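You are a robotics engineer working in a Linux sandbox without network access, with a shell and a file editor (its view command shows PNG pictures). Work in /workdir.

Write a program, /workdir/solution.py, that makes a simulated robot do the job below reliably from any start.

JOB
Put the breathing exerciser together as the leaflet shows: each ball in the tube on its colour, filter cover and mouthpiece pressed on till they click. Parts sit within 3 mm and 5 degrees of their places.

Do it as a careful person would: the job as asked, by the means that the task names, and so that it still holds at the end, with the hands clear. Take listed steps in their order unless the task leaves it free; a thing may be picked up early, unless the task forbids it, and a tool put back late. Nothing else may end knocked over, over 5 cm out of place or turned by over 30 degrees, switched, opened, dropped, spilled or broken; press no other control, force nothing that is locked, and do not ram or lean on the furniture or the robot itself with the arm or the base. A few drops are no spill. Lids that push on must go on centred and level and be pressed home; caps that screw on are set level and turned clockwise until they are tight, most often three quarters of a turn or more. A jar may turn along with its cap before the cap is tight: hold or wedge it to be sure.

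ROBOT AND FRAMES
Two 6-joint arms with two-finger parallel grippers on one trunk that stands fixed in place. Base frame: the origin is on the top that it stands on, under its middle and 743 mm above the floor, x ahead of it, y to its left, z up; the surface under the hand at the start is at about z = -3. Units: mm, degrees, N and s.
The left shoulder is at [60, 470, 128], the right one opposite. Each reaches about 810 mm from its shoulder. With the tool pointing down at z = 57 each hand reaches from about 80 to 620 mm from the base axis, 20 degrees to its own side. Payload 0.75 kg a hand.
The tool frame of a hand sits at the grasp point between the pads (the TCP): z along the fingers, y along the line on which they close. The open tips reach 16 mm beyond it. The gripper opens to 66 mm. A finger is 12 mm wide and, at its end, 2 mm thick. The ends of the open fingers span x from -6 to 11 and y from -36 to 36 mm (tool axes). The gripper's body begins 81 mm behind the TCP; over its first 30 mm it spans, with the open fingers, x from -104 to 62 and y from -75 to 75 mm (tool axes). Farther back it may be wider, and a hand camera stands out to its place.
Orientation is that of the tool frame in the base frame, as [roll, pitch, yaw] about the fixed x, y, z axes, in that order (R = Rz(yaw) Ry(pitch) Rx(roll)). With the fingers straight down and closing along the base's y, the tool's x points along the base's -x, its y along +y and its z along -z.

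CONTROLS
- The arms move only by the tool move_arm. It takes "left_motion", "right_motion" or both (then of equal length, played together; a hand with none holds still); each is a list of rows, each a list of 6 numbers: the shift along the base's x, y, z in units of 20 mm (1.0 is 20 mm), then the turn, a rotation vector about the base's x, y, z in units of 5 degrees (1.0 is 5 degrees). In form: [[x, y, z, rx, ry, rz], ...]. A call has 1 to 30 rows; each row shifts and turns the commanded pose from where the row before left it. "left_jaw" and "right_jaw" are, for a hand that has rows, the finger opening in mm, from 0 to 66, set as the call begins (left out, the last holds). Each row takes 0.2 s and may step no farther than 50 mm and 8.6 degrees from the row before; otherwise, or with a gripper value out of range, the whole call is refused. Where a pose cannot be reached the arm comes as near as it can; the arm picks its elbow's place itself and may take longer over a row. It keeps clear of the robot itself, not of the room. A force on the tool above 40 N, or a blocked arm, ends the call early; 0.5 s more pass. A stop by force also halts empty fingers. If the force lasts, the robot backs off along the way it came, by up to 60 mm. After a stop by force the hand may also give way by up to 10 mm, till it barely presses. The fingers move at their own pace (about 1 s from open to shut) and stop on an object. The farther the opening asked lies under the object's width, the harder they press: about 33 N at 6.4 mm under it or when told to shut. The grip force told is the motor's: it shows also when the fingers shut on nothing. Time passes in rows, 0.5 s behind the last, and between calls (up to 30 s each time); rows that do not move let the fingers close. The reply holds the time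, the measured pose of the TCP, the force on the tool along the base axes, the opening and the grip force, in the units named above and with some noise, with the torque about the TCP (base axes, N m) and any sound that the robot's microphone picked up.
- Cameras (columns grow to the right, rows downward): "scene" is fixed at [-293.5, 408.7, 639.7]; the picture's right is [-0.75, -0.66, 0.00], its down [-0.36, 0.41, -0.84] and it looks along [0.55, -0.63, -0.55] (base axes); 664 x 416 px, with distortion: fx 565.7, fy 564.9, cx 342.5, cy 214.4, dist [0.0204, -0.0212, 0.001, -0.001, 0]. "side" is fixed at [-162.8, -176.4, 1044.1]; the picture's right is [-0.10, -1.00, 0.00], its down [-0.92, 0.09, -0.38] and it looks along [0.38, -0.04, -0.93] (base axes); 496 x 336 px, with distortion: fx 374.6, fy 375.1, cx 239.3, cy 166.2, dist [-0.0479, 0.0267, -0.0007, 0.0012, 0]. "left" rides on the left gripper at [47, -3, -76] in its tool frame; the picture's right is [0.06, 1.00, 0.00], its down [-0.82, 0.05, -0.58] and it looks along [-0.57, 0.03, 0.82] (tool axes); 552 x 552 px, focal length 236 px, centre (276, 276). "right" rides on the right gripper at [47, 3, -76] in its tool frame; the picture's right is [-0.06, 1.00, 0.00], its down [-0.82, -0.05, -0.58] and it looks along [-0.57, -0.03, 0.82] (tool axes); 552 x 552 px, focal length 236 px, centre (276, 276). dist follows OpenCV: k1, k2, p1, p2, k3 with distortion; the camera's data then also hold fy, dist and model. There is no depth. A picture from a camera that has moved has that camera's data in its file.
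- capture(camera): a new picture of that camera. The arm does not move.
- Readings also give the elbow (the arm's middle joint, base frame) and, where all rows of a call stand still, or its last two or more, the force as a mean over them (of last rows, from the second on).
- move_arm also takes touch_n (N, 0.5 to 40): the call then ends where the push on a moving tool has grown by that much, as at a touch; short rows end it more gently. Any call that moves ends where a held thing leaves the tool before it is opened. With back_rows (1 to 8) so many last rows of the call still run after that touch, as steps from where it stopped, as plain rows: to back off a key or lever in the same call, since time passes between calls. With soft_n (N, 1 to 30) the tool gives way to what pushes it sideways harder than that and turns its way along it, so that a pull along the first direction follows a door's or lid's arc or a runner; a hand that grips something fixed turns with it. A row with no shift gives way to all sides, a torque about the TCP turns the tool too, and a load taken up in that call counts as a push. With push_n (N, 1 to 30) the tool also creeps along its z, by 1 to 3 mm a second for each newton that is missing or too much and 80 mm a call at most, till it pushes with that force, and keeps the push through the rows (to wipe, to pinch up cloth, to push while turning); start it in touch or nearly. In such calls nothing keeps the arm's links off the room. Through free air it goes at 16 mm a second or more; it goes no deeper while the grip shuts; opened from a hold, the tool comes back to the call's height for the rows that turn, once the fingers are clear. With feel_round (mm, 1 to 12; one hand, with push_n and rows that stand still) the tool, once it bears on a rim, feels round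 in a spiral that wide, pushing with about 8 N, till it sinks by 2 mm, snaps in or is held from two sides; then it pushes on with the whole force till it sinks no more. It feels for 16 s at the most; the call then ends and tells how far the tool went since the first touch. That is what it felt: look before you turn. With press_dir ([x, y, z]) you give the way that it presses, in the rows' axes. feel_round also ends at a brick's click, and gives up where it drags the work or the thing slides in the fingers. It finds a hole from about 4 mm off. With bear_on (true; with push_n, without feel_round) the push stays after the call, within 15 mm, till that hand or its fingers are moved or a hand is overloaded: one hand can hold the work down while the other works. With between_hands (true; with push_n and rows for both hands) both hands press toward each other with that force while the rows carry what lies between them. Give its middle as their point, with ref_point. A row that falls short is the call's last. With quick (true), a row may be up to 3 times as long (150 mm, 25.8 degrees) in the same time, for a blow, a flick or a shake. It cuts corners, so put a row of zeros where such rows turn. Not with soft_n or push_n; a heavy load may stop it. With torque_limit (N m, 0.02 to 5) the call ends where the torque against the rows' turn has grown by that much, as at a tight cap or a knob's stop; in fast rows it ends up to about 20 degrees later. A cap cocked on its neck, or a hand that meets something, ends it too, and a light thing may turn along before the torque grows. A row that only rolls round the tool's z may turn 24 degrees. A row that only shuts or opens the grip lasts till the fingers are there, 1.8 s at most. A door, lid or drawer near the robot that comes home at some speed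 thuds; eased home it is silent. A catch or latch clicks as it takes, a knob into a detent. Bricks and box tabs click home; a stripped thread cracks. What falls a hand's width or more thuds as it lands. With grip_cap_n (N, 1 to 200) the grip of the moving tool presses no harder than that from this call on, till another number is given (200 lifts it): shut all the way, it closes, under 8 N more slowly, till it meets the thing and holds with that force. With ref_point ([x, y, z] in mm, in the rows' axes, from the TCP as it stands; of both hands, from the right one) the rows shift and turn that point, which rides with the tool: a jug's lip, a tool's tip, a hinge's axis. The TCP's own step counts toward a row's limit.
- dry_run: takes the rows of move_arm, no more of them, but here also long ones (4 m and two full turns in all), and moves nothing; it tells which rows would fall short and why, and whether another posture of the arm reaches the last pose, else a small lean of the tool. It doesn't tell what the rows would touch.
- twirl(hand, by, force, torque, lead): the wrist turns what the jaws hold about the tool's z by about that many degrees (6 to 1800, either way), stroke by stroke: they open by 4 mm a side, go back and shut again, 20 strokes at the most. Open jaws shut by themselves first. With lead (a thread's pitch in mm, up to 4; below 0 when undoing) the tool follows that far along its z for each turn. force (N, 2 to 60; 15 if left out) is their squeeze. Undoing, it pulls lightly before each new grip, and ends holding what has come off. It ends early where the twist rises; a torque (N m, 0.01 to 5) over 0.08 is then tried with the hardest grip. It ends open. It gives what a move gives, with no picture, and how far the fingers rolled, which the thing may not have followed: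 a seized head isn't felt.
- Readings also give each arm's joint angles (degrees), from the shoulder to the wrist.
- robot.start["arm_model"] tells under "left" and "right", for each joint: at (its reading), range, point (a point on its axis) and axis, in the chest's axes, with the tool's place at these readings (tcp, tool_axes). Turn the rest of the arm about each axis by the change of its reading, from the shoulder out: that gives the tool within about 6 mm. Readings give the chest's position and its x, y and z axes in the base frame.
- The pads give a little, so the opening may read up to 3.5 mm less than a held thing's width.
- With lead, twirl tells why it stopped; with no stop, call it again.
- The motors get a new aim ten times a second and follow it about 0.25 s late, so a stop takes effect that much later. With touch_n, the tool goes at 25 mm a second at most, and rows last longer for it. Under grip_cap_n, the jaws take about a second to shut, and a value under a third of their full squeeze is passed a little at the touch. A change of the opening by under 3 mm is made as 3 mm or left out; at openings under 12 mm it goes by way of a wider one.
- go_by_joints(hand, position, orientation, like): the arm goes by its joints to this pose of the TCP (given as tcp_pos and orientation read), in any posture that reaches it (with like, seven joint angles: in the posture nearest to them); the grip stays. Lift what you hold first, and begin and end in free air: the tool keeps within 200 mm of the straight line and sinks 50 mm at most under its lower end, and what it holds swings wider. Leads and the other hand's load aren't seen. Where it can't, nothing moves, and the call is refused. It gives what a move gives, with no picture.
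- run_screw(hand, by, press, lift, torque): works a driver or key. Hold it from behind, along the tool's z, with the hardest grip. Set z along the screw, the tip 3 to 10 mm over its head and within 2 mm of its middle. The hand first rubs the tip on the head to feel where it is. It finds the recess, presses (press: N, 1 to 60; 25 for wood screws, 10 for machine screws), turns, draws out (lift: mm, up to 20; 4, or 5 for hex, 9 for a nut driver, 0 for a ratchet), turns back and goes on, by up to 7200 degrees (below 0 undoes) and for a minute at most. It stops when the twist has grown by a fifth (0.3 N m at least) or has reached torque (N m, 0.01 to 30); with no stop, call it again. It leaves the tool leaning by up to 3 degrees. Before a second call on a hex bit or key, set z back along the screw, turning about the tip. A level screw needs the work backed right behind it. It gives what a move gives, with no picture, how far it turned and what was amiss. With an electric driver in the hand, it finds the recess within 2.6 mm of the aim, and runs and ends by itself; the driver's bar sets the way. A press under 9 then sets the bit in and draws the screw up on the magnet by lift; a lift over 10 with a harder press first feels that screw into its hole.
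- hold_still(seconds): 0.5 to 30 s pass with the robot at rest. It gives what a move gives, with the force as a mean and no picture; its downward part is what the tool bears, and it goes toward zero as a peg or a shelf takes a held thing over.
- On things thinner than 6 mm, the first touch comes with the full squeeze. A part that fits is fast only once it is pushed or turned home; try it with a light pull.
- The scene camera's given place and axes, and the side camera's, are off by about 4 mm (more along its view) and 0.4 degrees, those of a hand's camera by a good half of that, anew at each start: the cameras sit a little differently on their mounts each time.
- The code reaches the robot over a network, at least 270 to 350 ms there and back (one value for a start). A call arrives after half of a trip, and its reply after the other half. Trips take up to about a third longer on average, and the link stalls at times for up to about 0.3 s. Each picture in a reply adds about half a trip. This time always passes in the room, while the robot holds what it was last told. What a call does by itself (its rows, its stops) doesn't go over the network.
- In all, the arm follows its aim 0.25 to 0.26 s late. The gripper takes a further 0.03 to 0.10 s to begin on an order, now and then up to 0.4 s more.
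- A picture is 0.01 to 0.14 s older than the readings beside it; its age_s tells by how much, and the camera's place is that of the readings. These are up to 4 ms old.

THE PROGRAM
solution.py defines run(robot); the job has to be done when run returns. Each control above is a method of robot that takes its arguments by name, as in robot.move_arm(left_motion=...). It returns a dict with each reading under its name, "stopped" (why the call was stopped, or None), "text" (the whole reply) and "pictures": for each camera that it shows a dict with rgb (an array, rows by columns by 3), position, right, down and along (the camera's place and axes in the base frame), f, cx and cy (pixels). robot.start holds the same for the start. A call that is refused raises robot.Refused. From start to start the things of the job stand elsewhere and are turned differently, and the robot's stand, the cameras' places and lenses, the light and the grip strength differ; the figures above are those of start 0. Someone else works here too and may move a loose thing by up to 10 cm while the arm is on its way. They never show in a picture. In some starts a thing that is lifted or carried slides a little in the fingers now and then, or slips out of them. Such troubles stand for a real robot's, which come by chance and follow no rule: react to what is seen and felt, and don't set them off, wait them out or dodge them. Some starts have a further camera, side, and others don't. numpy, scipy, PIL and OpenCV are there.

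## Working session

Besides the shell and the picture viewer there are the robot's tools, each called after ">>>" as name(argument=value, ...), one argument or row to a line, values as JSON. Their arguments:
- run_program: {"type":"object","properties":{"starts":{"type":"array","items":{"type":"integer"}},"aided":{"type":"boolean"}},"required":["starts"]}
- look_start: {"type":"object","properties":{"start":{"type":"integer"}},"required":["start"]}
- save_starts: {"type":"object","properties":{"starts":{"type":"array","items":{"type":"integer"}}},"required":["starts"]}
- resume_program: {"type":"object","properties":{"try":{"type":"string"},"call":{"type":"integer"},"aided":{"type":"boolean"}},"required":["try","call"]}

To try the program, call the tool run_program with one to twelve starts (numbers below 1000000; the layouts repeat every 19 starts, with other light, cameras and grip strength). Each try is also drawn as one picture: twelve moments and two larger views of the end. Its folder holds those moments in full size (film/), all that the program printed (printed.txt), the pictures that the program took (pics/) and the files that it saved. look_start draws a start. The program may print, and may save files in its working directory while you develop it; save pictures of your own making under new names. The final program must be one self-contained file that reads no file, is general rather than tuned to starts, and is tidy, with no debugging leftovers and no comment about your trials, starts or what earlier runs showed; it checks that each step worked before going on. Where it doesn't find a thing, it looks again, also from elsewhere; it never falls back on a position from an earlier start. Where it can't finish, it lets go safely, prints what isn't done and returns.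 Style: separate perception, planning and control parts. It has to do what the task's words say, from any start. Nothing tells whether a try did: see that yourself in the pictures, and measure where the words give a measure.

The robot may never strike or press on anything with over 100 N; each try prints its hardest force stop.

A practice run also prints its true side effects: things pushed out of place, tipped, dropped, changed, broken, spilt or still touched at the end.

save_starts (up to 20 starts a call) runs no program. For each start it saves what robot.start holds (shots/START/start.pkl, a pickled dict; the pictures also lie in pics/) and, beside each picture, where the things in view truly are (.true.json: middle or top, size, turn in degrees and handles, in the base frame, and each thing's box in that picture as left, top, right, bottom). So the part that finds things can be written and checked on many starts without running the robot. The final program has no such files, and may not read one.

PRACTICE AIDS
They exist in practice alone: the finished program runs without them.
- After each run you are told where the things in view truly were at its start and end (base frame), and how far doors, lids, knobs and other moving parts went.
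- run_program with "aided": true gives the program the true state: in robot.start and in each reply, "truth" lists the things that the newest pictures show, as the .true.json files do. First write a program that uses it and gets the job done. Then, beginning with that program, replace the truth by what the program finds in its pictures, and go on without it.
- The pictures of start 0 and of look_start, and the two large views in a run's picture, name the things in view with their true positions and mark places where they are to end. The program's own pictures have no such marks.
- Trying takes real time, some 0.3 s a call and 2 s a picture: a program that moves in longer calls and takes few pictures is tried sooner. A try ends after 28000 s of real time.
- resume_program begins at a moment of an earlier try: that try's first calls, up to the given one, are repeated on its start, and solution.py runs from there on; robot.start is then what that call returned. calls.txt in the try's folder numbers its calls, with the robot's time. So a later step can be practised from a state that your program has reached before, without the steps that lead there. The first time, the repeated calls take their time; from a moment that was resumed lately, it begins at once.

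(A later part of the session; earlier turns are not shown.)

```bash
cd /workdir && cat src/i_planning.py
```

```text
# ======================================================================================
# Planning
# ======================================================================================

PAD_X, TIP_Z = 3.7, 16.0
STAND_OFF, LIFT, HOVER = 60.0, 28.0, 20.0
# The cost of a transfer from which a stopover on the table is considered.
AWKWARD = 7.0
# Cross sections of a finger: z, least and most x, least and most y, and the room it is given.
FINGER_SECTIONS = np.array([(16, -1.4, 8.8, 0, 2, 0.5), (-4, -7.8, 12.7, 1.5, 9.3, 2),
                            (-46, -26, 28, 4, 26, 4), (-78, -22, 25, 5, 27, 5)])
# Spheres (x, y, z, radius) round the rest of the hand.
HAND_BODY = np.vstack([grid((-11, 11), (-58, -29, 0, 29, 58), (-95,), (23,)),
                       [(52, 0, -84, 21), (-55, 0, -116, 34), (-94, 0, -116, 36)],
                       grid((0,), (0,), (-135, -170, -205), (45,))])


@dataclass(eq=False)
class Hold:
    """How a shape is gripped: its width, the pads' heights on it, and the tips' lead on those.

    The heights, the offsets along its length and the tool's pitches hold for the shape as it
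    rests at tilt degrees. The fingers open by play more than its width.
    """

    shape: Shape
    width: float
    heights: tuple
    lead: float
    pitches: tuple = tuple(range(-110, 111, 10))
    tilt: int = 0
    offsets: tuple = (0,)
    play: float = 15.0

    @property
    def opening(self):
        return self.width + self.play

    @cached_property
    def snug(self):
        """Its like for tight spots: shallower, opened less, and on a bar also off the middle."""
        return replace(self, lead=3, play=7, offsets=(0,) if self.shape.is_round else (0, -40, 40))

    @cached_property
    def grasps(self):
        """Tool poses on the shape. Those in one row differ only by a symmetry of the shape."""
        spins = np.arange(0, 360, 15 if self.shape.is_round else 180) * DEG
        offset, height, pitch = grid(self.offsets, self.heights, self.pitches).T[:, :, None]
        poses = (inverse(self.shape.grounded(turn(X, self.tilt * DEG))) @ turn(Z, spins)
                 @ shift(offset, 0, height) @ turn(Y, np.pi + pitch * DEG)
                 @ shift(-PAD_X, 0, self.lead - TIP_Z))
        if self.shape in BALLS.values():
            return poses.reshape(1, -1, 4, 4)
        return poses.reshape(-1, 1, 4, 4) if self.tilt == 90 else poses


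HOLDS = {hold.shape: hold for hold in (
    Hold(TUBE, 28, (85, 65, 45), 8), Hold(BRIDGE, 38, (18,), 6), Hold(FILTER, 24, (20.5,), 4),
    Hold(COVER, 40, (19,), 8), Hold(MOUTHPIECE, 24, (25, 36), 7, tuple(range(-140, 141, 10))),
    *(Hold(ball, 20, (10,), 5.5) for ball in BALLS.values()))}
# For a bridge on its side or back: the grip, and the lean from which it tips on to its feet.
TIP_OVERS = {90: (Hold(BRIDGE, 22, (32,), 8, (-20, 0, 20), tilt=90), turn(X, 42 * DEG)),
             180: (Hold(BRIDGE, 38, (11,), 4, (-40, -45, -50), tilt=180), turn(Y, 78 * DEG))}


@dataclass(eq=False)
class Held(Thing):
    """A part between the fingers. Its pose is in the tool frame."""

    hold: Hold


def hand_spheres(gap, held=None):
    """Spheres (x, y, z, radius) in the tool frame that stand for the hand and what it holds."""
    spheres = [HAND_BODY]
    for z in (16, 10, 3, -5, -14, -24, -35, -46, -60, -76):
        x0, x1, y0, y1, room = (np.interp(-z, -FINGER_SECTIONS[:, 0], column)
                                for column in FINGER_SECTIONS[:, 1:].T)
        across = np.outer((-1, 1), gap / 2 + np.array([y0, y1])).ravel()
        spheres.append(grid(np.linspace(x0, x1, 2 + int((x1 - x0) / 18)), across, [z], [room]))
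    if held:
        points = np.vstack([solid.edges(12)[:, 0] for solid in held.shape.solids])
        spheres.append(np.c_[apply(held.pose, points), np.ones(len(points))])
    return np.vstack(spheres)


def clearances(model, joints, spheres, things):
    """For each set of joints, the arm's room (up to 40 mm) to the table and to each thing."""
    frames = model.frames(joints)
    elbow, wrist = frames[:, 2, None, :3, 3], frames[:, 3, None, :3, 3]
    forearm = elbow + (wrist - elbow) * np.linspace(0, 0.85, 6)[:, None]
    points = np.concatenate([apply(frames[:, 6], spheres[:, :3]), forearm], 1)
    radii = np.broadcast_to(np.r_[spheres[:, 3], np.full(6, 52.0)], points.shape[:2])
    rooms = np.full((len(joints), 1 + len(things)), 40.0)
    rooms[:, 0] = np.minimum((points[..., Z] - radii).min(1), 40)
    for k, thing in enumerate(things, start=1):
        away, size = points - thing.middle, norm(thing.shape.half_size)
        near = np.einsum("nmi,nmi->nm", away, away) < (size + 40 + radii) ** 2
        np.minimum.at(rooms[:, k], near.nonzero()[0], thing.distance(points[near]) - radii[near])
    return rooms


def stay_costs(model, tools, rise, spheres, things):
    """How awkward it is to work at each tool pose, to back off from it and to rise from it."""
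    stack = np.stack([tools, tools @ shift(z=-15), tools @ shift(z=-STAND_OFF),
                      shift(z=rise / 2) @ tools, shift(z=rise) @ tools], 1)
    tilt = np.arccos(np.clip(-tools[:, Z, Z], -1, 1))
    joints = nominal_joints(model.hand, stack)
    good = ((joint_margin(joints).min(1) > -4 * DEG) & (tilt < 85 * DEG)).nonzero()[0]
    costs = np.full(len(tools), np.inf)
    if len(good):
        joints = model.joints(stack[good])
        margin = joint_margin(joints).min(1) / DEG
        fine = (margin > 0) & (np.ptp(joints, axis=1).max(1) < 45 * DEG)
        good, joints, margin = good[fine], joints[fine], margin[fine]
        rooms = clearances(model, joints.reshape(-1, 6), spheres, things)
        rooms = rooms.reshape(len(good), stack.shape[1], 1 + len(things)).min(1)
        crowding = np.where(rooms > 0, 4 / (1 + abs(rooms)) - 4 / 41, np.inf).sum(1)
        twist = joints[:, 0, 3] ** 2 + joints[:, 0, 5] ** 2
        costs[good] = crowding + 4 / (3 + margin) + (tilt[good] / (60 * DEG)) ** 2 + 0.04 * twist
    return costs


def best_grasps(model, hold, thing, rise, things, rows=slice(None)):
    """For each row of grasps on a thing, the least cost and the tool pose that has it."""
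    tools = thing.pose @ hold.grasps
    costs = np.full(tools.shape[:2], np.inf)
    costs[rows] = stay_costs(model, tools[rows].reshape(-1, 4, 4), rise,
                             hand_spheres(hold.opening), things).reshape(-1, tools.shape[1])
    costs += sum(3.0 * (tools[..., :3, Z] @ way > np.cos(25 * DEG)) for way in thing.tried)
    return costs.min(1), tools[range(len(tools)), costs.argmin(1)]


@dataclass(eq=False)
class Transfer:
    """One hand takes the part at the tool pose pick and sets it on the target from place."""

    cost: float
    hand: str
    grasp_row: int
    part: Thing
    pick: np.ndarray
    held: Held
    target: Thing
    place: np.ndarray


def cheapest(transfers):
    return min((transfer for transfer in transfers if transfer and np.isfinite(transfer.cost)),
               key=lambda transfer: transfer.cost, default=None)


def sight_costs(model, hold):
    """For each row of grasps, how badly the camera sees where the held part's foot is going."""
    shape, held = hold.shape, inverse(hold.grasps[:, 0])
    mouth = apply(inverse(model.mount) @ held, -HOVER * UP[None])[:, 0]
    out_of_sight = (abs(mouth[:, Y]) > 1.1 * mouth[:, Z]) & (shape not in BALLS.values())
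    return 5.0 * out_of_sight + 7.0 * (shape is TUBE) * (held[:, Z, Z] > -np.cos(35 * DEG))


def plan_transfer(models, part, targets, rise, things, hold=None):
    """The best way to carry a part to each of the targets, or None where there is none."""
    shape, hold, options = part.shape, hold or HOLDS[part.shape], [[] for _ in targets]
    ends = [np.eye(4), shift(z=shape.height) @ turn(X, np.pi)][:1 + (shape in (TUBE, FILTER))]
    for model, end in itertools.product(models.values(), ends):
        source = replace(part, pose=part.pose @ end)
        if source.pose[Z, Z] < -0.9 and len(ends) > 1:
            continue
        pick_costs, picks = best_grasps(model, hold, source, LIFT, things)
        for target, transfers in zip(targets, options):
            costs, places = best_grasps(model, hold, target, rise, things, np.isfinite(pick_costs))
            costs += pick_costs + 0.3 * np.arange(len(costs)) / len(costs)
            costs += sight_costs(model, hold) * (target.lowest > BOARD_PLATE)
            k = costs.argmin()
            held = Held(shape, inverse(picks[k]) @ source.pose, hold)
            transfers.append(
                Transfer(costs[k], model.hand, k, part, picks[k], held, target, places[k]))
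    return [cheapest(transfers) for transfers in options]


def redirect(model, transfer, targets, rise, things):
    """A transfer that has begun, led on to the best of other targets; None if it can't be."""
    options, row = [], transfer.grasp_row
    for target in targets:
        costs, places = best_grasps(model, transfer.held.hold, target, rise, things, [row])
        options.append(replace(transfer, cost=costs[row], target=target, place=places[row]))
    return cheapest(options)


def free_spots(near, things, count):
    """Places on the table, well apart, that have room round them and lie near a point."""
    spots = grid(np.arange(90, 420, 20), np.arange(-400, 341, 20), [10])
    room = np.min([thing.distance(spots) for thing in things], 0)
    chosen = []
    for k in np.argsort(norm(spots - near) - 4 * np.minimum(room, 70)):
        if room[k] > 35 and len(chosen) < count and all(norm(spots[k] - s) > 70 for s in chosen):
            chosen.append(spots[k])
    return [shift(*spot[:2]) for spot in chosen]


def resting_places(shape, spots, rests, things, room=15):
    """The shape at each of the spots, in each attitude and at several turns, where it has room."""
    places = []
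    for spot, rest in itertools.product(spots, rests):
        span = 360 if rest[Z, Z] < 0.9 else 1 if shape.is_round else 180
        places += [Thing(shape, spot @ turn(Z, yaw * DEG) @ rest) for yaw in range(0, span, 60)]
    return [place for place in places if has_room(place, things, room)]


def has_room(thing, others, room=15):
    points = apply(thing.pose, thing.shape.edges[::20, 0])
    return all(other.distance(points).min() > room for other in others)


def plan_stopover(models, part, target, rise, things):
    """The best first leg of a transfer by way of the table, for a new hand or a new grip."""
    spots = (free_spots(np.array([220.0, 0, 0]), things, 4) + free_spots(part.middle, things, 2))
    stops = resting_places(part.shape, spots, [np.eye(4)], things)
    firsts = [leg for leg in plan_transfer(models, part, stops, LIFT, things) if leg]
    if not firsts:
        stops = resting_places(part.shape, spots[::2], part.shape.rests[:2], things)
        firsts = [leg for leg in plan_transfer(models, part, stops, LIFT, things) if leg]
    for leg in firsts:
        leg.cost += 100 * (1 - leg.target.pose[Z, Z])
    firsts = sorted(firsts, key=lambda leg: leg.cost)[:8]
    for leg in firsts:
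        second = plan_transfer(models, leg.target, [target], rise, things)[0]
        leg.cost += second.cost if second else 50 + norm(leg.target.middle - target.middle)
    return cheapest(firsts)


def is_overturned(part):
    return part.shape is BRIDGE and part.pose[Z, Z] < 0.7


def plan_tip_over(models, bridge, things):
    """A transfer at whose end an overturned bridge tips on to its feet."""
    hold, lean = TIP_OVERS[180 if bridge.pose[Z, Z] < -0.7 else 90]
    spots = free_spots(bridge.middle, things, 4) + free_spots(np.array([300.0, -200, 0]), things, 4)
    stops = [stop for stop in resting_places(BRIDGE, spots, [BRIDGE.grounded(lean)], things)
             if has_room(tipped(stop), things)]
    return cheapest(plan_transfer(models, bridge, stops, LIFT, things, hold))


def tipped(thing):
    """A leaning thing, once it has tipped upright about its lowest edge."""
    edges = apply(thing.pose, thing.shape.edges[:, 0])
    hinge = make_pose(position=edges[edges[:, Z].argmin()])
    fall = np.r_[0, 0, 0, swing(thing.pose[:3, Z], UP)]
    return Thing(thing.shape, nudge(hinge, fall) @ inverse(hinge) @ thing.pose)


def plan_clearing(models, world, wanted):
    """A transfer to a free spot that makes room round one of the wanted things, or None."""
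    for snug, part in itertools.product((False, True), world.loose):
        others = world.things(but=part)
        if part.shape in HOLDS and not has_room(part, others if part in wanted else wanted, 25):
            hold = HOLDS[part.shape].snug if snug else HOLDS[part.shape]
            spots = free_spots(part.middle, others, 4)
            stops = resting_places(part.shape, spots, [part.rest], others, room=30)
            if best := cheapest(plan_transfer(models, part, stops, LIFT, others, hold)):
                return best
    return None


def plan_move(models, world, seats):
    """The easiest transfer toward filling one of the seats, and the seat if it ends in one."""
    def task(seat, part):
        return world.in_seat(seat, seat.drop), seat.depth + HOVER, world.things(but=part)

    pairs = [(seat, part) for seat in seats for part in world.of_shape(seat.shape)]
    if not pairs or not world.of_shape(BASE):
        return None, None
    moves = {}
    for seat, part in pairs:
        target, rise, others = task(seat, part)
        if is_overturned(part):
            moves[plan_tip_over(models, part, others)] = None
        else:
            moves[plan_transfer(models, part, [target], rise, others)[0]] = seat
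    for seat, part in pairs:
        best = cheapest(moves)
        if (not best or best.cost > AWKWARD and seat is pairs[0][0]) and not is_overturned(part):
            moves[plan_stopover(models, part, *task(seat, part))] = None
    best = cheapest(moves) or plan_clearing(
        models, world, [part for _, part in pairs] + [world.in_seat(seat) for seat in seats])
    return best, moves.get(best)


def aligned(tool, held, target):
    """The tool pose, turned as little as can be, at which what it holds lies on the target."""
    carried = tool @ held.pose
    if held.shape in BALLS.values():
        spin = np.zeros(3)
    elif held.shape.is_round:
        axis = target.pose[:3, Z]
        either_end = held.shape in (TUBE, FILTER) and carried[:3, Z] @ axis < 0
        spin = swing(carried[:3, Z], -axis if either_end else axis)
    else:
        either_way = target.pose @ turn(Z, np.array([0, np.pi]))
        spin = min(step_between(carried, either_way)[:, 3:], key=norm)
    tool = nudge(tool, np.r_[0, 0, 0, spin])
    return shift(*(target.middle - Thing(held.shape, tool @ held.pose).middle)) @ tool


def off_ground(tool, gap, ground):
    """The tool pose, raised as far as it takes to keep the fingertips clear of the ground."""
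    tips = apply(tool, grid((PAD_X - 5, PAD_X + 5), (-gap / 2, gap / 2), [TIP_Z]))
    return shift(z=max(ground + 3 - tips[:, Z].min(), 0)) @ tool


def tips_at(tool, spot):
    """The tool pose, shifted so that the fingertips' lower corners are at a spot."""
    corners = apply(tool, np.array([(PAD_X - 5, 0, TIP_Z), (PAD_X + 5, 0, TIP_Z)]))
    pads = apply(tool, np.array([(PAD_X, 0, TIP_Z - 5)]))[0]
    return shift(*(spot - [*pads[:2], corners[:, Z].min()])) @ tool


def tamping_pose(model, tool, spot, things):
    """The tool pose, pitched as suits best, with the shut fingertips at a spot; or None."""
    tools = np.array([tips_at(tool @ turn(Y, pitch * DEG), spot) for pitch in range(-40, 41, 10)])
    costs = stay_costs(model, shift(z=4) @ tools, HOVER, hand_spheres(0), things)
    return tools[costs.argmin()] if np.isfinite(costs.min()) else None


def shown_share(model, tool, gap, points, others):
    """The share of the points that the hand's camera would see from a tool pose."""
    camera = tool @ model.mount
    local = apply(inverse(camera), points)
    shown = (abs(local[:, :2]) < 1.05 * local[:, Z:]).all(1)
    shown &= unhidden(points, camera[:3, 3], others)
    slopes = local[:, :2] / np.maximum(local[:, Z:], 1)
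    for outline in finger_outlines(model, gap):
        shown &= [cv2.pointPolygonTest(outline, slope, False) < 0 for slope in slopes]
    return shown.mean()


def within_reach(model, tools, spheres, things, room):
    """Those of the tool poses that the arm reaches with that much room."""
    joints = model.joints(tools)
    good = joint_margin(joints) > 0
    good[good] = clearances(model, joints[good], spheres, things).min(1) > room
    return tools[good]


def base_lookouts(model, gap, held, hover, world):
    """Tool poses from which the base shows past the held part: hover, or one to either side."""
    offsets = (grid(np.arange(-90, 91, 45), np.arange(-125, 126, 25))
               @ [np.cross(hover[:3, Y], UP), hover[:3, Y] * [1, 1, 0]])
    tools = make_pose(position=offsets + 0.1 * norm(offsets)[:, None] * UP) @ hover
    tools = within_reach(model, tools, hand_spheres(gap, held), world.things(), 10)
    points = apply(world.base.pose, grid(np.linspace(-105, 105, 8), (-40, 8, 40), (PLATE,)))

    def worth(tool):
        others = world.things(but=world.base) + [Thing(held.shape, tool @ held.pose)]
        return (min(shown_share(model, tool, gap, points, others), 0.45)
                - 0.0015 * norm(tool[:3, 3] - hover[:3, 3]))

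    if worth(hover) > 0.3:
        return [hover]
    sideways = (tools[:, :3, 3] - hover[:3, 3]) @ hover[:3, Y]
    sides = tools[sideways < -9], tools[sideways > 9]
    best = [max(side, key=worth) for side in sides if len(side)]
    return [tool for tool in best if worth(tool) > 0.05] or [max([hover, *tools], key=worth)]


def bore_lookout(model, tool, gap, ball, things):
    """A tool pose like the given one from which the camera looks straight down on a ball."""
    pitch, yaw, height = grid(np.arange(-30, 31, 10) * DEG, np.arange(-180, 180, 45) * DEG,
                              (200, 230, 260)).T
    tools = turn(Z, yaw) @ tool @ turn(Y, pitch)
    eyes = ball.middle + height[:, None] * UP
    tools = make_pose(position=eyes - (tools @ model.mount)[:, :3, 3]) @ tools
    return min((other for other in within_reach(model, tools, hand_spheres(gap), things, 12)
                if shown_share(model, other, gap, ball.middle[None], [])),
               key=lambda other: norm(step_between(tool, other)[3:]), default=None)


def lookouts(model, place, spheres, things, count=5):
    """Tool poses, well apart, from which a place and its surroundings show.

    Far ahead and far to the left they hardly go past the place, as walls may stand there.
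    """
    x, y, z, yaw = grid(np.arange(-240, 241, 80), np.arange(-240, 241, 80), (270, 340, 400),
                        np.arange(0, 360, 45) * DEG).T
    place = place * [1, 1, 0]
    eyes = place + np.c_[x, y, z]
    heading, lean = np.arctan2(-y, -x), np.arctan2(np.hypot(x, y), z)
    tools = (make_pose(position=eyes) @ turn(Z, heading) @ turn(Y, -lean) @ turn(Z, yaw - heading)
             @ turn(Y, np.pi + 8 * DEG) @ shift(*-model.mount[:3, 3]))
    indoors = (apply(tools, HAND_BODY[:, :3]) < np.maximum(place + 30, [540, 540, 1e3])).all((1, 2))
    tools = within_reach(model, tools[indoors & (tools[:, X, 3] > 60)], spheres, things, 30)
    joints, chosen = model.joints(tools), []
    strain = 40 * (abs(joints[:, 3]) + abs(joints[:, 5])) + 0.3 * norm(tools[:, :2, 3] - place[:2])
    apart = np.full(len(tools), 200.0)
    for _ in range(min(count, len(tools))):
        chosen.append(tools[np.argmax(apart - strain)])
        apart = np.minimum(apart, norm(tools[:, :2, 3] - chosen[-1][:2, 3]))
    return chosen


def joint_line(start, end):
    span = abs((end - start) * [1, 1, 1, 0.5, 0.5, 0.3]).max()
    return np.linspace(start, end, 2 + int(span / DEG))


def ways_out(model, joints):
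    """Higher and more drawn-in postures near the given one."""
    offsets = np.vstack([grid((0,), (0,), (20, 50, 90, 130)),
                         grid((-70, 0, 70), (-70, 0, 70), (25, 100, 200)),
                         grid((-150, 0, 150), (-150, 0, 150), (110,))])
    raised = model.joints(make_pose(position=offsets) @ model.tool(joints))
    swung = joints - np.outer((15, 30, 50), [0, DEG, 0, 0, 0, 0])
    ways = np.vstack([raised, swung, np.r_[joints[0], -25 * DEG, 95 * DEG, joints[3:]]])
    return ways[joint_margin(ways) > -3 * DEG]


def plan_path(model, start, goal, spheres, things):
    """Joint positions from start to goal that keep off everything, and the room at each.

    Away from its ends, the path prefers to pass higher than any loose thing reaches.
    """
    def marks(joints):
        return apply(model.tool(joints), np.array([(0, 0, 30), (-100, 0, -110), (0, 0, -200)]))

    ends = np.array([start, goal])
    end_rooms = clearances(model, ends, spheres, things)[:, None]
    if end_rooms[1].min() < -1:
        return None
    nodes = np.vstack([ways_out(model, start), ways_out(model, goal)])
    nodes = np.vstack([ends, nodes[clearances(model, nodes, spheres, things).min(1) > 6]])
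    costs = norm(marks(nodes[:, None]) - marks(nodes[None])).mean(-1) + 30

    @cache
    def leg(i, j):
        line = joint_line(nodes[i], nodes[j])
        rooms, away = clearances(model, line, spheres, things), marks(line) - marks(ends[:, None])
        widening = 0.1 * norm(away).mean(-1)[..., None]
        wanted = (end_rooms - 0.2 * abs(end_rooms) - 2 + widening).min(0)
        low = (apply(model.tool(line), spheres[:, :3])[..., Z].min(1)
               < np.minimum(norm(away[:, :, 0, :2]).min(0), TUBE.height + 10))
        strain = low.mean() + np.maximum(np.minimum(wanted, 24) - rooms, 0).max() ** 2 / 50
        return line, rooms.min(1), strain if (rooms > np.minimum(wanted, 5)).all() else 1e6

    factors, checked = np.full(costs.shape, 1.3), np.zeros(costs.shape, bool)
    for _ in range(400):
        totals, next_node = dijkstra((costs * factors).T, indices=1, return_predecessors=True)
        route = [(0, next_node[0])]
        while route[-1][1] != 1:
            route.append((route[-1][1], next_node[route[-1][1]]))
        if totals[0] > 1e6:
            break
        if all(checked[pair] for pair in route):
            return [np.concatenate([leg(*pair)[k] for pair in route]) for k in (0, 1)]
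        for pair in route:
            factors[pair], checked[pair] = 1 + leg(*pair)[2], True
        factors[~checked] += 0.02
    return None
```

```bash
cd /workdir && cat src/c_shapes.py
```

```text
# ======================================================================================
# Shapes
# ======================================================================================

@dataclass(eq=False)
class Solid:
    """A profile of (r, z) corners, anticlockwise, swept round a point or round a rectangle."""

    colour: str
    profile: list
    centre: tuple = (0, 0)
    core: tuple = (0, 0)

    def __post_init__(self):
        self.profile = np.array(self.profile, float)
        self.radius, self.top = self.profile.max(0)
        self.bottom = self.profile[:, 1].min()

    def sweep(self, pitch):
        """Places on the core, each with the outward headings before and after it."""
        steps = max(2, round(self.radius * np.pi / 2 / pitch))
        corners = np.array([(1, 1), (-1, 1), (-1, -1), (1, -1)]) * self.core
        stations = []
        for k, (corner, following) in enumerate(zip(corners, np.roll(corners, -1, 0))):
            headings = (k + np.linspace(0, 1, steps + 1)) * np.pi / 2
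            stations += [(*corner, a, b) for a, b in zip(headings, headings[1:])]
            stations += [(*place, headings[-1], headings[-1])
                         for place in spaced(corner, following, pitch)]
        return np.array(stations)

    def edges(self, pitch):
        """Points on the edges between facets, each with both facets' normals: (n, 3, 3)."""
        stations = self.sweep(pitch)
        origin = np.c_[stations[:, :2] + self.centre, np.zeros(len(stations))]
        before, after = stations[:, 2:].T
        middle = (before + after) / 2

        def around(heading, r, z):
            return np.c_[r * np.cos(heading), r * np.sin(heading), np.full(len(heading), z)]

        sides = np.roll(self.profile, -1, 0) - self.profile
        normals = unit(sides[:, ::-1] * [1, -1])
        edges = []
        for k, corner in enumerate(self.profile):
            if corner[0] > 0:
                edges.append(np.stack([origin + around(middle, *corner),
                                       around(middle, *normals[k - 1]),
                                       around(middle, *normals[k])], 1))
            if normals[k][0] > 0:
                for place in spaced(corner, corner + sides[k], pitch):
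                    edges.append(np.stack([origin + around(middle, *place),
                                           around(before, *normals[k]),
                                           around(after, *normals[k])], 1)[after > before])
        return np.vstack(edges)

    def outward(self, points):
        """How far points lie outside the core, seen from above."""
        beyond = abs(points[..., :2] - self.centre) - self.core
        a, b = beyond[..., 0], beyond[..., 1]
        return np.hypot(np.maximum(a, 0), np.maximum(b, 0)) + np.minimum(np.maximum(a, b), 0)

    def distance(self, points):
        """Signed distance to the solid with its profile filled out to a rectangle."""
        a = self.outward(points) - self.radius
        b = np.maximum(points[..., Z] - self.top, self.bottom - points[..., Z])
        return np.hypot(np.maximum(a, 0), np.maximum(b, 0)) + np.minimum(np.maximum(a, b), 0)

    def contains(self, points):
        near = self.distance(points) < 0
        r, z = np.maximum(self.outward(points[near]), 1e-3), points[near][:, Z]
        inside = np.zeros(r.shape, bool)
        for (r0, z0), (r1, z1) in zip(self.profile, np.roll(self.profile, -1, 0)):
            if z0 != z1:
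                inside ^= ((z0 > z) != (z1 > z)) & (r < r0 + (z - z0) * (r1 - r0) / (z1 - z0))
        near[near] = inside
        return near


def spaced(start, end, pitch):
    """The middles of the pieces, each about pitch long, into which a line divides."""
    count = round(norm(end - start) / pitch)
    return start + (end - start) * (np.arange(count)[:, None] + 0.5) / max(count, 1)


def ring(colour, inner, outer, bottom, top, bevels=(0, 0, 0, 0), **where):
    """A tube, or with inner 0 a rod or a slab. Bevels go anticlockwise from the outer foot."""
    a, b, c, d = bevels
    corners = [(outer - a, bottom), (outer, bottom + a), (outer, top - b), (outer - b, top),
               (inner + c, top), (inner, top - c), (inner, bottom + d), (inner + d, bottom)]
    return Solid(colour, list(dict.fromkeys(corners)), **where)


def slab(colour, length, width, bottom, top, rounding):
    """A box with rounded edges."""
    arc = [(0, 0)] + [(1 + rounding * np.sin(a), rounding * (1 - np.cos(a)))
                      for a in np.linspace(0, np.pi / 2, 5)]
    return Solid(colour, [(r, bottom + z) for r, z in arc] + [(r, top - z) for r, z in arc[::-1]],
                 core=(length / 2 - rounding - 1, width / 2 - rounding - 1))


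@dataclass(eq=False)
class Shape:
    """A kind of thing. Its origin is the middle of its foot and z is up, as it is assembled.

    tilts lists the angles (degrees about x) at which it can rest on a table.
    """

    name: str
    solids: list
    tilts: tuple = (0,)
    pitch: float = 1.5

    @cached_property
    def edges(self):
        return np.vstack([solid.edges(self.pitch) for solid in self.solids])

    @cached_property
    def edge_colours(self):
        return [solid.colour for solid in self.solids for _ in solid.edges(self.pitch)]

    @cached_property
    def height(self):
        return max(solid.top for solid in self.solids)

    @cached_property
    def half_size(self):
        return abs(self.edges[:, 0] - UP * self.height / 2).max(0)

    @property
    def colour(self):
        return self.solids[0].colour

    @property
    def is_round(self):
        return not any(self.solids[0].core)

    @cached_property
    def rests(self):
        return [self.grounded(turn(X, tilt * DEG)) for tilt in self.tilts]

    def grounded(self, attitude):
        """Its pose on the table in an attitude, with its middle over the origin."""
        pose = attitude @ shift(z=-self.height / 2)
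        return shift(z=-apply(pose, self.edges[:, 0])[:, Z].min()) @ pose

    def distance(self, points):
        return np.min([solid.distance(points) for solid in self.solids], 0)

    def contains(self, points):
        return np.any([solid.contains(points) for solid in self.solids], 0)


@dataclass(eq=False)
class Thing:
    """A shape in a pose. tried lists the ways that the fingers pointed as they went for it."""

    shape: Shape
    pose: np.ndarray
    tried: tuple = field(default=(), kw_only=True)

    @property
    def middle(self):
        return self.pose[:3, 3] + self.pose[:3, Z] * self.shape.height / 2

    @property
    def rest(self):
        """The nearest of the attitudes in which its shape can rest."""
        return max(self.shape.rests, key=lambda rest: -abs(np.arccos(0.999 * rest[Z, Z])
                                                           - np.arccos(0.999 * self.pose[Z, Z])))

    @property
    def lowest(self):
        return apply(self.pose, self.shape.edges[:, 0])[:, Z].min()

    def distance(self, points):
        return self.shape.distance(apply(inverse(self.pose), points))


PLATE, COLLAR_DEPTH, COVER_SHOULDER, BOARD_PLATE = 12.0, 10.0, 28.0, 8.0
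TUBE_SOCKETS = {"red": (-75.0, 8.0), "yellow": (-30.0, 8.0), "green": (15.0, 8.0)}
FILTER_SOCKET = (78.0, 8.0)

BASE = Shape("base",
             [slab("blue", 220, 90, 0, PLATE, 3)]
             + [ring(colour, 14.4, 18, PLATE, 26, centre=at) for colour, at in TUBE_SOCKETS.items()]
             + [ring("white", 12.5, 16, PLATE, 23.7, centre=FILTER_SOCKET)], pitch=2.5)
TUBE = Shape("tube", [ring("clear", 11.5, 13.7, 0, 100)], tilts=(0, 90), pitch=2.0)
BALLS = {colour: Shape(colour + " ball",
                       [Solid(colour, [(10 * np.sin(a).round(6), 10 - 10 * np.cos(a))
                                       for a in np.linspace(0, np.pi, 17)])], pitch=2.0)
         for colour in TUBE_SOCKETS}
BRIDGE = Shape("bridge",
               [slab("blue", 132, 38, COLLAR_DEPTH, 22, 3)]
               + [ring("blue", 14.5, 18, 0, COLLAR_DEPTH, centre=(x, 0)) for x in (-45, 0, 45)],
               tilts=(0, 90, 180), pitch=2.0)
FILTER = Shape("filter", [ring("dark", 0, 11.8, 0, 24)], tilts=(0, 90))
COVER = Shape("filter cover",
              [Solid("white", [(20.1, 0), (20.1, 26.7), (18.8, COVER_SHOULDER), (5, COVER_SHOULDER),
                               (5, 25), (16.5, 25), (16.5, 0)]),
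               ring("white", 4.8, 7.9, COVER_SHOULDER, 44, (0, 0.9, 0, 0))], tilts=(0, 90, 126))
MOUTHPIECE = Shape("mouthpiece", [ring("purple", 8, 14.5, 0, 6, (0, 0, 0, 1.4)),
                                  ring("purple", 8.3, 11.9, 6, 50)], tilts=(93, 0, 180))

BOARD = Shape("drying board",
              [slab("white", 200, 130, 0, BOARD_PLATE, 2.5)]
              + [ring("white", 0, 8, BOARD_PLATE, 22, centre=(x, 32)) for x in (-60, 0, 60)]
              + [ring("white", 5, 8, BOARD_PLATE, 11, centre=(x, -30)) for x in (-60, 0, 60)],
              pitch=3.0)
POT = Shape("pot", [ring("clay", 0, 55, 0, 90)], pitch=5.0)
PLANT = Shape("plant", [ring("green", 0, 100, 0, 260)], pitch=20.0)
LEAFLET_LEAN = 30 * DEG
LEAFLET = Shape("leaflet", [ring("white", 0, 1, 0, 1, core=(209, 149))], pitch=6.0)
STAND = Shape("leaflet's stand", [ring("white", 0, 1, -240, 1, core=(209, 153))], pitch=40.0)
# An arm's foot, with the berth that the robot gives it.
PEDESTAL = Shape("pedestal", [ring("dark", 0, 1, 0, 12, core=(160, 109), centre=(-50, 0)),
                              ring("dark", 0, 117, 0, 93), ring("dark", 0, 80, 0, 195)], pitch=40.0)
MAST = Shape("mast", [ring("dark", 0, 60, 0, 110), ring("dark", 0, 45, 0, 800)], pitch=40.0)


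@dataclass(eq=False)
class Seat:
    """A part's place on the base.

    The part engages over the last depth mm, and is let go drop mm above its place. One that
    has to click on has a ledge for the fingertips to press on, that high above its foot.
    """

    name: str
    shape: Shape
    place: tuple
    depth: float
    drop: float = 0.0
    ledge: float = 0.0


# The leaflet's steps, in their order; within a step the order is free.
STEPS = [
    [Seat(f"tube on {colour}", TUBE, (*at, PLATE), 14) for colour, at in TUBE_SOCKETS.items()],
    [Seat(f"{colour} ball", BALLS[colour], (*at, PLATE), 0, drop=98)
     for colour, at in TUBE_SOCKETS.items()],
    [Seat("bridge", BRIDGE, (*TUBE_SOCKETS["yellow"], PLATE + TUBE.height - COLLAR_DEPTH),
          COLLAR_DEPTH)],
    [Seat("filter", FILTER, (*FILTER_SOCKET, PLATE), 14)],
    [Seat("filter cover", COVER, (*FILTER_SOCKET, PLATE), 24, ledge=COVER_SHOULDER)],
    [Seat("mouthpiece", MOUTHPIECE, (*FILTER_SOCKET, PLATE + COVER_SHOULDER), 16, ledge=6)],
]


@cache
def assembly(seats):
    """The shape of the base together with the parts in the given seats."""
    return Shape("exerciser", BASE.solids + [
        Solid(solid.colour, solid.profile + [0, seat.place[Z]],
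              np.add(solid.centre, seat.place[:2]), solid.core)
        for seat in seats if not seat.drop for solid in seat.shape.solids], pitch=BASE.pitch)
```

```bash
cd /workdir && ls runs | tail -15; cat exp/dev.py; cat exp/drop.py; grep -n "" runs/025_3800/dev.txt | tail -90 | cut -c1-220
```

```text
020_start3809
020_start3810
020_start3811
020_start3813
020_start3815
025_start22
025_start24
025_start25
025_start26
025_start33
025_start35
025_start36
025_start37
025_start3800
025_start44


# ---------------- dev only
import pickle as _pk, time as _time, traceback as _tb
np.set_printoptions(suppress=True,linewidth=220,precision=1)
_L=None;_R=None
def _log(*a): print(f'[{len(_R.log)-1:3d} {_R.t:5.0f}]',*a,file=_L,flush=True)
class Rec:
    def __init__(s,robot): s.robot=robot;s.start=robot.start;s.Refused=robot.Refused;s.log=[('start',{},robot.start)];s.t=0;s.notes=[]
    def __getattr__(s,n):
        def f(**k):
            r=getattr(s.robot,n)(**k);s.t=r.get('t',s.t)
            q=dict(r);q['pictures']={c:{**p,'rgb':cv2.imencode('.png',p['rgb'])[1]} for c,p in r.get('pictures',{}).items()};s.log.append((n,k,q))
            if n!='capture':
                x=[l for l in r['text'].splitlines() if not l.startswith(('left','right','chest','t:'))]
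                if r.get('stopped') or any(w in r['text'].lower() for w in('sound','heard','click','thud','micro')): _log('  TEXT',x)
            return r
        return f
def _wrap(owner,name,post):
    f=getattr(owner,name) if owner else globals()[name]
    def g(*a,**k):
        t=_time.process_time();n=len(_R.log)
        r=f(*a,**k);post(r,_time.process_time()-t,len(_R.log)-n,*a,**k);return r
    setattr(owner,name,g) if owner else globals().__setitem__(name,g)
_D6=np.array([1,1,1,DEG,DEG,DEG])
def _tilt(T): return round(float(np.arccos(np.clip(-T[2,2],-1,1))/DEG))
def _home(r,t,n,arm,goal,point,d,tol): _log('  home_in',n,step_between(goal@shift(*point),arm.tool@shift(*point))/_D6)
_wrap(Arm,'home_in',_home)
def _sink(r,t,n,arm,*a): _log('    sink/press',np.round(a[-1],1),(arm.tool@arm.held.pose)[:3,3] if arm.held else arm.tool[:3,3],'F',arm.force,'gap',arm.gap)
_wrap(Arm,'press',_sink)
_wrap(Arm,'set_gap',lambda r,t,n,arm,g,**k:_log('  gap',g,arm.gap,arm.reply[arm.hand+'_grasp_force']))
_wrap(Job,'travel',lambda r,t,n,j,arm,T,*a:_log('  travel',arm.hand,T[:3,3],'err',step_between(T,arm.tool)/_D6,f'{t:.1f}s'))
_wrap(World,'refresh',lambda r,t,n,w,*a,**k:_log('refresh',f'{t:.1f}s',*[f'{x.shape.name}{x.middle}t{180-_tilt(x.pose)}' for x in w.loose]))
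_wrap(Job,'insert',lambda r,t,n,j,arm,seat,o:_log('  PUSH',seat.name,r,f'short {arm.height_over(j.world.in_seat(seat)):.1f}',((arm.tool@arm.held.pose)[:2,3]-j.world.in_seat(seat).pose[:2,3]),n))
import sys as _sys
_inch0=Arm.inch
def _inch(arm,*a):
    r=_inch0(arm,*a)
    if _sys._getframe(1).f_code.co_name=='sink': _sink(0,0,0,arm,0)
    return r
Arm.inch=_inch
_wrap(World,'sits_home',lambda r,t,n,w,seat,v:_log('  HOME',seat.name,r))
_wrap(None,'shows_ball',lambda r,t,n,b,v:_log('  BALL',r,np.bincount(v.labels_at(b.middle+grid(np.linspace(-5,5,7),np.linspace(-5,5,7),[5])))))
_fit0=fit
def fit(thing,views,spread,reach,others=(),frame=None):
    r=_fit0(thing,views,spread,reach,others,frame)
    if len(views)<=2 and not (frame is not None and reach==12 and norm(r[0].pose[:3,3]-_R.notes[-1]['p1'][:3,3])<.5):
        _log('  fit',thing.shape.name,'held' if frame is not None else '',r[0].middle,'d',r[0].middle-thing.middle,step_between(thing.pose,r[0].pose)[3:]/DEG,f'{r[1]:.2f}')
        _R.notes.append(dict(shape=thing.shape.name,seated=[x.name for x in _R.job.world.seated],p0=thing.pose.copy(),p1=r[0].pose.copy(),views=[v.index for v in views],spread=spread,reach=reach,others=[(o.shape.name,o.pose.copy()) for o in others],frame=frame,sup=r[1]))
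    return r
def _look(r,t,n,arm): r.index=len(_R.log)-1
_wrap(Arm,'look',_look)
_pick0=Job.pick
def _pick(j,arm,tr):
    _log('PICK',tr.part.shape.name,tr.hand,f'cost {tr.cost:.1f}',tr.part.middle,'->',tr.target.middle,'tilt',_tilt(tr.pick),_tilt(tr.place),'held',tr.held.pose[:3,3]);return _pick0(j,arm,tr)
Job.pick=_pick
def _sb(s,*a): Exception.__init__(s,*a);_log('SETBACK',*a)
Setback.__init__=_sb
_init0=Job.__init__
def _init(j,robot): _R.job=j;_init0(j,robot)
Job.__init__=_init
_asm0=Job.assemble
def _asm(j):
    try: _asm0(j)
    except Exception: _log(_tb.format_exc());raise
Job.assemble=_asm
_run0=run
def run(robot):
    global _L,_R
    _L=open('dev.txt','w');_R=Rec(robot)
    try: _run0(_R)
    except Exception: print(_tb.format_exc()[-700:]);_log(_tb.format_exc())
    finally:
        _pk.dump(_R.log,open('log.pkl','wb'));_pk.dump(({h:m.errors for h,m in _R.job.models.items()},_R.notes),open('cal2.pkl','wb'));_log('END cpu',_time.process_time())
_wrap(World,'spigot_offset',lambda r,t,n,*a:_log('  SPIGOT',r))
_wrap(Job,'tamp',lambda r,t,n,*a:_log('  TAMPED',n))
def _seen(r,t,n,w,seat,v):
    if r is not None: _log('  SEEN',seat.name,step_between(w.in_seat(seat).pose,r.pose)/_D6)
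_wrap(World,'seen_at',_seen)
_wrap(Job,'unseen',lambda r,t,n,j,v:_log('  UNSEEN',[x.name for x in r],f'{t:.1f}s'))

_DROP={};_rng=None
_send0=Arm.send
def _send(arm,commands,**o):
    global _rng
    if _rng is None: _rng=np.random.default_rng(int(abs(_R.start['left_tcp_pos'][0]*1e3+_R.start['right_tcp_pos'][1]*10))+SEED)
    if arm.held and len(commands)>6:
        sh=arm.held.shape
        if sh not in _DROP:
            _DROP[sh]=1
            if _rng.random()<ODDS.get(sh.name[-4:],0):
                k=_rng.integers(2,len(commands)-3);arm.held=None;w=HOLDS[sh].width
                _send0(arm,commands[:k]);_send0(arm,commands[k:k+4],**{arm.hand+'_jaw':w+8.});_send0(arm,[arm.command],**{arm.hand+'_jaw':w-9.})
                _log('INJECT',sh.name,arm.tool[:3,3]);raise Setback(f'the {sh.name} was dropped on purpose')
    return _send0(arm,commands,**o)
Arm.send=_sendgrep: runs/025_3800/dev.txt: No such file or directory
```

```bash
cd /workdir && n=$(grep -n "PICK mouthpiece" runs/025_start3800/dev.txt | head -1 | cut -d: -f1); tail -n +$n runs/025_start3800/dev.txt | grep -v "  fit\|  travel" | cut -c1-200 | head -120
```

```text
[501   826] PICK mouthpiece right cost 3.3 [ 339.  -180.6   14. ] -> [  81.9 -167.7   64.3] tilt 23 70 held [27.2  0.  17.6]
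[503   834]   gap 39.0 38.6 0.0
[510   841]   home_in 4 [-0.7  0.5 -0.2 -0.1 -0.1  0.1]
[511   843]   gap 15 22.8 26.8
[515   852]   TEXT ['heard: thud']
[516   854] INJECT mouthpiece [  57.6 -200.9  137.8]
[516   854] SETBACK the mouthpiece was dropped on purpose
[518   856]   gap 66 66.0 0.1
[528   875] refresh 3.8s base[ 140.  -221.2   13. ]t0 drying board[414.2  18.5  10.3]t0 mouthpiece[ 162.  -197.6   25.3]t93
[528   875] PICK mouthpiece right cost 7.5 [ 162.  -197.6   25.3] -> [  82.6 -168.    65.3] tilt 33 80 held [39.2  0.  15.3]
[530   891]   gap 39.0 38.9 0.0
[536   897]   home_in 3 [ 0.1 -0.1 -0.6  0.1  0.1 -0. ]
[537   899]   gap 15 22.3 32.6
[547   917]   SPIGOT [1.1 0.7]
[549   919]   home_in 2 [ 0.4 -0.3  1.   0.   0.   0.1]
[550   920]     sink/press 0 [  83.5 -167.8   56.3] F [ 1.1 -2.2  2.4] gap 22.3
[551   922]     sink/press 0 [  83.3 -167.7   54.4] F [ 0.4 -2.1  1.7] gap 22.3
[552   923]     sink/press 0 [  83.7 -168.1   52.5] F [-0.5 -2.2  1.1] gap 22.3
[553   924]     sink/press 0 [  83.5 -168.    51.1] F [ 0.7 -2.3  5.6] gap 22.1
[554   925]     sink/press 0 [  83.3 -168.1   50.2] F [-0.4 -0.7  6.5] gap 22.1
[555   926]     sink/press 0 [  83.3 -167.9   47.6] F [ 0.4 -0.9  7.4] gap 22.1
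[556   927]     sink/press 0 [  83.2 -167.7   45.8] F [ 0.2 -2.2  8.1] gap 21.9
[557   929]     sink/press 3 [  83.1 -167.5   44.4] F [-0.1 -1.2 11.4] gap 21.9
[558   931]     sink/press 3 [  82.5 -167.3   42.4] F [ 0.8 -4.3 12.8] gap 20.7
[559   933]     sink/press 3 [  81.7 -167.8   40.6] F [-2.2 -3.1 16.5] gap 20.2
[561   934]   PUSH mouthpiece True short 3.0 [0.7 0.6] 12
[562   937]     sink/press 3.5 [  65.6 -171.1   81.1] F [-1.4 -1.2  5.7] gap 20.2
[563   939]     sink/press 3.5 [  65.5 -171.    81.1] F [-0.6 -2.5 12. ] gap 20.1
[564   941]     sink/press 3.5 [  65.2 -170.9   80.1] F [-0.9 -5.6 17. ] gap 20.1
[565   943]     sink/press 3.5 [  64.1 -171.2   78.2] F [-2.9 -6.3 19.5] gap 19.7
[566   945]     sink/press 3.5 [  63.9 -171.1   76.4] F [-1.8 -6.  21.8] gap 19.6
[567   947]   TEXT ['stopped in row 4 (right hand): the held thing left the tool; the commanded pose is now the measured one']
[567   947] SETBACK a move ended early: stopped in row 4 (right hand): the held thing left the tool; the commanded pose is now the measured one
[568   948]   gap 39.0 38.6 0.0
[570   950]   SEEN mouthpiece [ 4.2  0.6  4.7  0.  -4.2  0.1]
[570   950]   HOME mouthpiece False
[580   970]   SEEN mouthpiece [-0.7 -0.2  4.5 -1.8  5.4  0. ]
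[580   970]   HOME mouthpiece False
[580   970]   SEEN mouthpiece [-0.7 -0.2  4.5 -1.8  5.4  0. ]
[580   970] SETBACK the mouthpiece doesn't sit in its place
[582   974]   gap 66 65.6 0.2
[592   990] refresh 1.2s base[ 141.8 -219.6   12.7]t0 drying board[414.1  18.3  10.5]t1 mouthpiece[  87.2 -164.5   69.2]t6
[592   990] PICK mouthpiece right cost 1.3 [  87.2 -164.5   69.2] -> [  85.4 -165.    64.6] tilt 16 20 held [-8.6  0.  42.8]
[594   999]   gap 39.0 38.6 0.0
[595   999] SETBACK the mouthpiece isn't where it was
[597  1002]   gap 66 65.6 0.1
[607  1020] refresh 1.2s base[ 141.8 -219.5   13.2]t0 drying board[414.2  18.3  10.6]t1 mouthpiece[  87.4 -164.2   69.5]t6
[607  1020] PICK mouthpiece right cost 1.9 [  87.4 -164.2   69.5] -> [  85.5 -164.9   65.1] tilt 13 10 held [10.   0.  44.5]
[609  1027]   gap 39.0 38.6 0.1
[615  1033]   home_in 3 [-0.2 -0.3  1.  -0.2  0.1  0.2]
[616  1034]   gap 15 23.0 26.7
[622  1046]   SPIGOT [-0. -0.]
[630  1055]   home_in 8 [ 0.2 -0.8 -1.3  0.1 -0.1 -0.2]
[631  1056]     sink/press 0 [  81.8 -165.9   57.2] F [-0.1  1.  -0.2] gap 22.4
[632  1057]     sink/press 0 [  82.2 -165.7   56.1] F [ 1.5 -1.1 -0.2] gap 22.4
[633  1058]     sink/press 0 [  82.2 -164.3   54.1] F [ 0.  -1.2  0. ] gap 22.4
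[634  1059]     sink/press 0 [  82.7 -164.7   53.1] F [0.7 0.  0.8] gap 22.4
[635  1060]     sink/press 0 [  83.2 -165.2   51.5] F [1.2 0.8 0.9] gap 22.4
[636  1061]     sink/press 0 [  83.3 -164.8   50.2] F [0.8 0.  5.3] gap 22.4
[637  1062]     sink/press 0 [  83.4 -164.9   49.4] F [ 2.5 -1.1  7.8] gap 22.4
[638  1064]     sink/press 3 [  83.5 -165.    47.1] F [1.3 0.8 6.9] gap 22.4
[639  1066]     sink/press 3 [  83.6 -165.    46.9] F [2.3 1.4 8.4] gap 22.4
[640  1068]     sink/press 3 [  83.7 -165.4   46.5] F [1.3 1.9 9.2] gap 22.4
[641  1070]     sink/press 3 [  83.5 -165.3   45.9] F [ 1.2  2.8 12.9] gap 22.4
[642  1072]     sink/press 3 [  83.5 -165.4   45.5] F [ 1.6  2.7 15.3] gap 22.4
[644  1074]   PUSH mouthpiece True short 5.2 [ 2.  -0.6] 14
[645  1076]     sink/press 3.5 [  87.6 -168.4   90.7] F [ 0.9 -1.2 -0.7] gap 22.4
[646  1078]     sink/press 3.5 [  87.6 -168.4   90.6] F [-0.4  1.4  7.5] gap 22.4
[647  1080]     sink/press 3.5 [  87.7 -168.4   90.6] F [-1.7  1.9  7.3] gap 22.4
[648  1082]     sink/press 3.5 [  87.7 -168.5   90.6] F [-1.3  1.4  8.8] gap 22.4
[649  1084]     sink/press 3.5 [  87.8 -168.5   90.6] F [ 0.   2.8 13.6] gap 22.4
[650  1086]     sink/press 3.5 [  87.9 -168.6   90.4] F [ 1.   5.2 16.2] gap 22.4
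[651  1088]     sink/press 3.5 [  87.8 -169.2   90. ] F [ 0.8  5.3 18.7] gap 22.4
[652  1091]     sink/press 3.5 [  87.9 -169.3   89.7] F [ 1.1  3.1 19.5] gap 22.4
[653  1093]   TEXT ['heard: snap']
[653  1093]     sink/press 3.5 [  89.  -170.3   86.1] F [ 1.5  8.5 16.6] gap 22.4
[655  1095]   gap 39.0 39.4 0.0
[657  1097]   HOME mouthpiece False
[667  1116]   SEEN mouthpiece [ 1.5 -1.9  0.1  2.2  2.1  0.1]
[667  1116]   HOME mouthpiece True
[677  1135] refresh 4.2s drying board[413.8  18.5  10.1]t0
[677  1135] SETBACK the base isn't where it was
[679  1143]   gap 66 66.0 0.1
[689  1159] refresh 3.7s drying board[414.   18.   11.2]t1 base[  19.2 -212.1   12.7]t1
[699  1180] refresh 0.9s drying board[414.4  17.5  11.6]t1 base[  19.6 -212.2   12.7]t0
[699  1180]   SEEN tube on green [-2.5  1.1  0.1  0.6  2.2  0. ]
[699  1180]   HOME tube on green True
[699  1180]   SEEN tube on red [-0.5  0.5 -0.   0.1 -0.3  0. ]
[699  1180]   HOME tube on red True
[699  1180]   SEEN tube on yellow [-0.4  1.2 -0.   0.1 -0.1 -0. ]
[699  1180]   HOME tube on yellow True
[699  1180]   SEEN bridge [-0.2 -0.4  0.5  0.3  0.4 -0. ]
[699  1180]   HOME bridge True
[699  1180]   SEEN filter cover [ 0.3  0.8  0.3  1.4 -0.9 -0. ]
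[699  1180]   HOME filter cover True
[699  1180]   SEEN mouthpiece [ 0.1  0.4  1.   2.6  2.3 -0.2]
[699  1180]   HOME mouthpiece True
[699  1180]   UNSEEN [] 2.6s
[700  1186] END cpu 176.129702857
```

```bash
cd /workdir && awk -F'[][ ]+' '$2>=653 && $2<=690' runs/025_start3800/dev.txt | cut -c1-200; cat exp/v.py; sed -n '655,680p' runs/025_start3800/calls.txt | cut -c1-200
```

```text
[653  1093]   TEXT ['heard: snap']
[653  1093]     sink/press 3.5 [  89.  -170.3   86.1] F [ 1.5  8.5 16.6] gap 22.4
[655  1095]   gap 39.0 39.4 0.0
[657  1097]   fit exerciser  [ 141.6 -220.    61.1] d [ 2.1 -1.5 -1.6] [-0.1  0.1  0. ] 0.44
[657  1097]   fit mouthpiece  [  83.8 -166.7   63.8] d [ 1.9 -1.3 -2.1] [-0.5 -0.3 -0. ] 0.76
[657  1097]   HOME mouthpiece False
[658  1103]   travel right [  82.2 -187.9  202.4] err [ 0.1  0.1 -0.6  0.  -0.3 -0.1] 0.0s
[660  1106]   travel right [ 290.7 -201.2  199.6] err [ 1.9 -0.8 -1.5 -0.1  0.1  0.1] 0.0s
[662  1109]   travel right [ 181.8 -357.5  268. ] err [ 0.6  1.  -1.7 -0.2  0.3  0.5] 0.0s
[664  1113]   travel right [138.7 -73.  185.3] err [ 0.5 -1.5 -0.4 -0.2  0.  -0. ] 0.0s
[666  1116]   travel right [ 169.4 -202.   262.9] err [ 1.1  0.1 -0.8 -0.  -0.1  0. ] 0.0s
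[667  1116]   SEEN mouthpiece [ 1.5 -1.9  0.1  2.2  2.1  0.1]
[667  1116]   HOME mouthpiece True
[668  1120]   travel right [ 139.6 -182.7  188.9] err [ 0.  -0.2 -0.8 -0.2  0.1 -0.3] 0.0s
[670  1124]   travel right [ 294.1 -337.7  191.4] err [ 0.9 -1.4 -1.8  0.   0.1  0.1] 0.0s
[672  1129]   travel right [  73.2 -315.5  339.1] err [ 0.8 -0.8 -1.  -0.2 -0.1 -0.1] 0.0s
[674  1132]   travel right [ 280.  -193.4  187.2] err [ 1.2 -1.  -1.9 -0.4 -0.1  0.2] 0.0s
[676  1135]   travel right [ 164.9 -257.9  325.4] err [-0.1 -1.1 -1.5 -0.2  0.2 -0. ] 0.0s
[677  1135] refresh 4.2s drying board[413.8  18.5  10.1]t0
[677  1135] SETBACK the base isn't where it was
[678  1141]   travel right [ 164.7 -259.4  333.9] err [-0.6 -0.1 -0.2  0.4 -0.3 -0. ] 0.0s
[679  1143]   gap 66 66.0 0.1
[680  1144]   travel right [ 185.2 -291.7  266.8] err [ 1.5  0.6  0.7 -0.6  0.2  0.2] 0.0s
[682  1147]   travel right [ 319.1 -440.4  199.8] err [ 0.8 -0.7 -1.9 -0.1 -0.   0.1] 0.0s
[684  1152]   travel right [ 159.9 -158.4  252.8] err [ 0.4 -0.6 -1.3 -0.   0.  -0.1] 0.0s
[686  1155]   travel right [ 300.3 -229.6  187.2] err [ 2.1 -1.5 -0.8 -0.4 -0.1  0.2] 0.0s
[688  1159]   travel right [  70.8 -356.6  273.6] err [-0.9 -0.6 -1.5  0.2  0.1  0.1] 0.0s
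[689  1159] refresh 3.7s drying board[414.   18.   11.2]t1 base[  19.2 -212.1   12.7]t1
[690  1166]   travel right [  83.6 -176.2  320.4] err [ 3.2 -0.3 -1.6 -0.1 -0.2  0.1] 0.0s
# show fits: v.py run call_indices...
exec(open('/workdir/exp/off.py').read())
SHAPES={x.name:x for x in [*INVENTORY,MAST,PEDESTAL,STAND,PLANT,LEAFLET]}
SEATS={x.name:x for st in STEPS for x in st}
def shp(n): return assembly(tuple(SEATS[k] for k in n.get('seated',list(SEATS)[:3]))) if n['shape']=='exerciser' else SHAPES[n['shape']]
if __name__=='__main__':
  ims=[]
  for arg in sys.argv[1:]:
    if '_' in arg: views,models,tr,notes=load(arg);V={v.index:v for v in views};continue
    i=int(arg.rstrip('fz'))
    if not arg.endswith('z'): ims.append(cv2.resize(V[i].rgb,(480,480)))
    if not arg.endswith('f'):
      for n in notes:
        if i in n['views'] and n['reach']!=12: ims.append(overlay(Thing(shp(n),n['p1']),V[i],[Thing(SHAPES[a],b) for a,b in n['others']]))
    cv2.putText(ims[-1],arg,(5,20),0,.7,(255,0,255),2)
  mont(ims,'/workdir/tmp/a.png',4,0.85)
655 1095.1 s move_arm
656 1097.3 s move_arm
657 1097.7 s capture
658 1102.7 s move_arm
659 1103.1 s capture
660 1106.1 s move_arm
661 1106.4 s capture
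662 1109.1 s move_arm
663 1109.4 s capture
664 1113.2 s move_arm
665 1113.6 s capture
666 1116.2 s move_arm
667 1116.6 s capture
668 1120.1 s move_arm
669 1120.4 s capture
670 1124.3 s move_arm
671 1124.6 s capture
672 1128.9 s move_arm
673 1129.2 s capture
674 1132.4 s move_arm
675 1132.8 s capture
676 1135.0 s move_arm
677 1135.3 s capture
678 1140.8 s move_arm
679 1142.6 s move_arm
680 1143.9 s move_arm
```

```bash
cd /workdir && python exp/v.py 025_start3800 657f 659f 661f 663f 665f 667f 669f 671f 673f 675f 677f 681f
```

```text
(no output)
```

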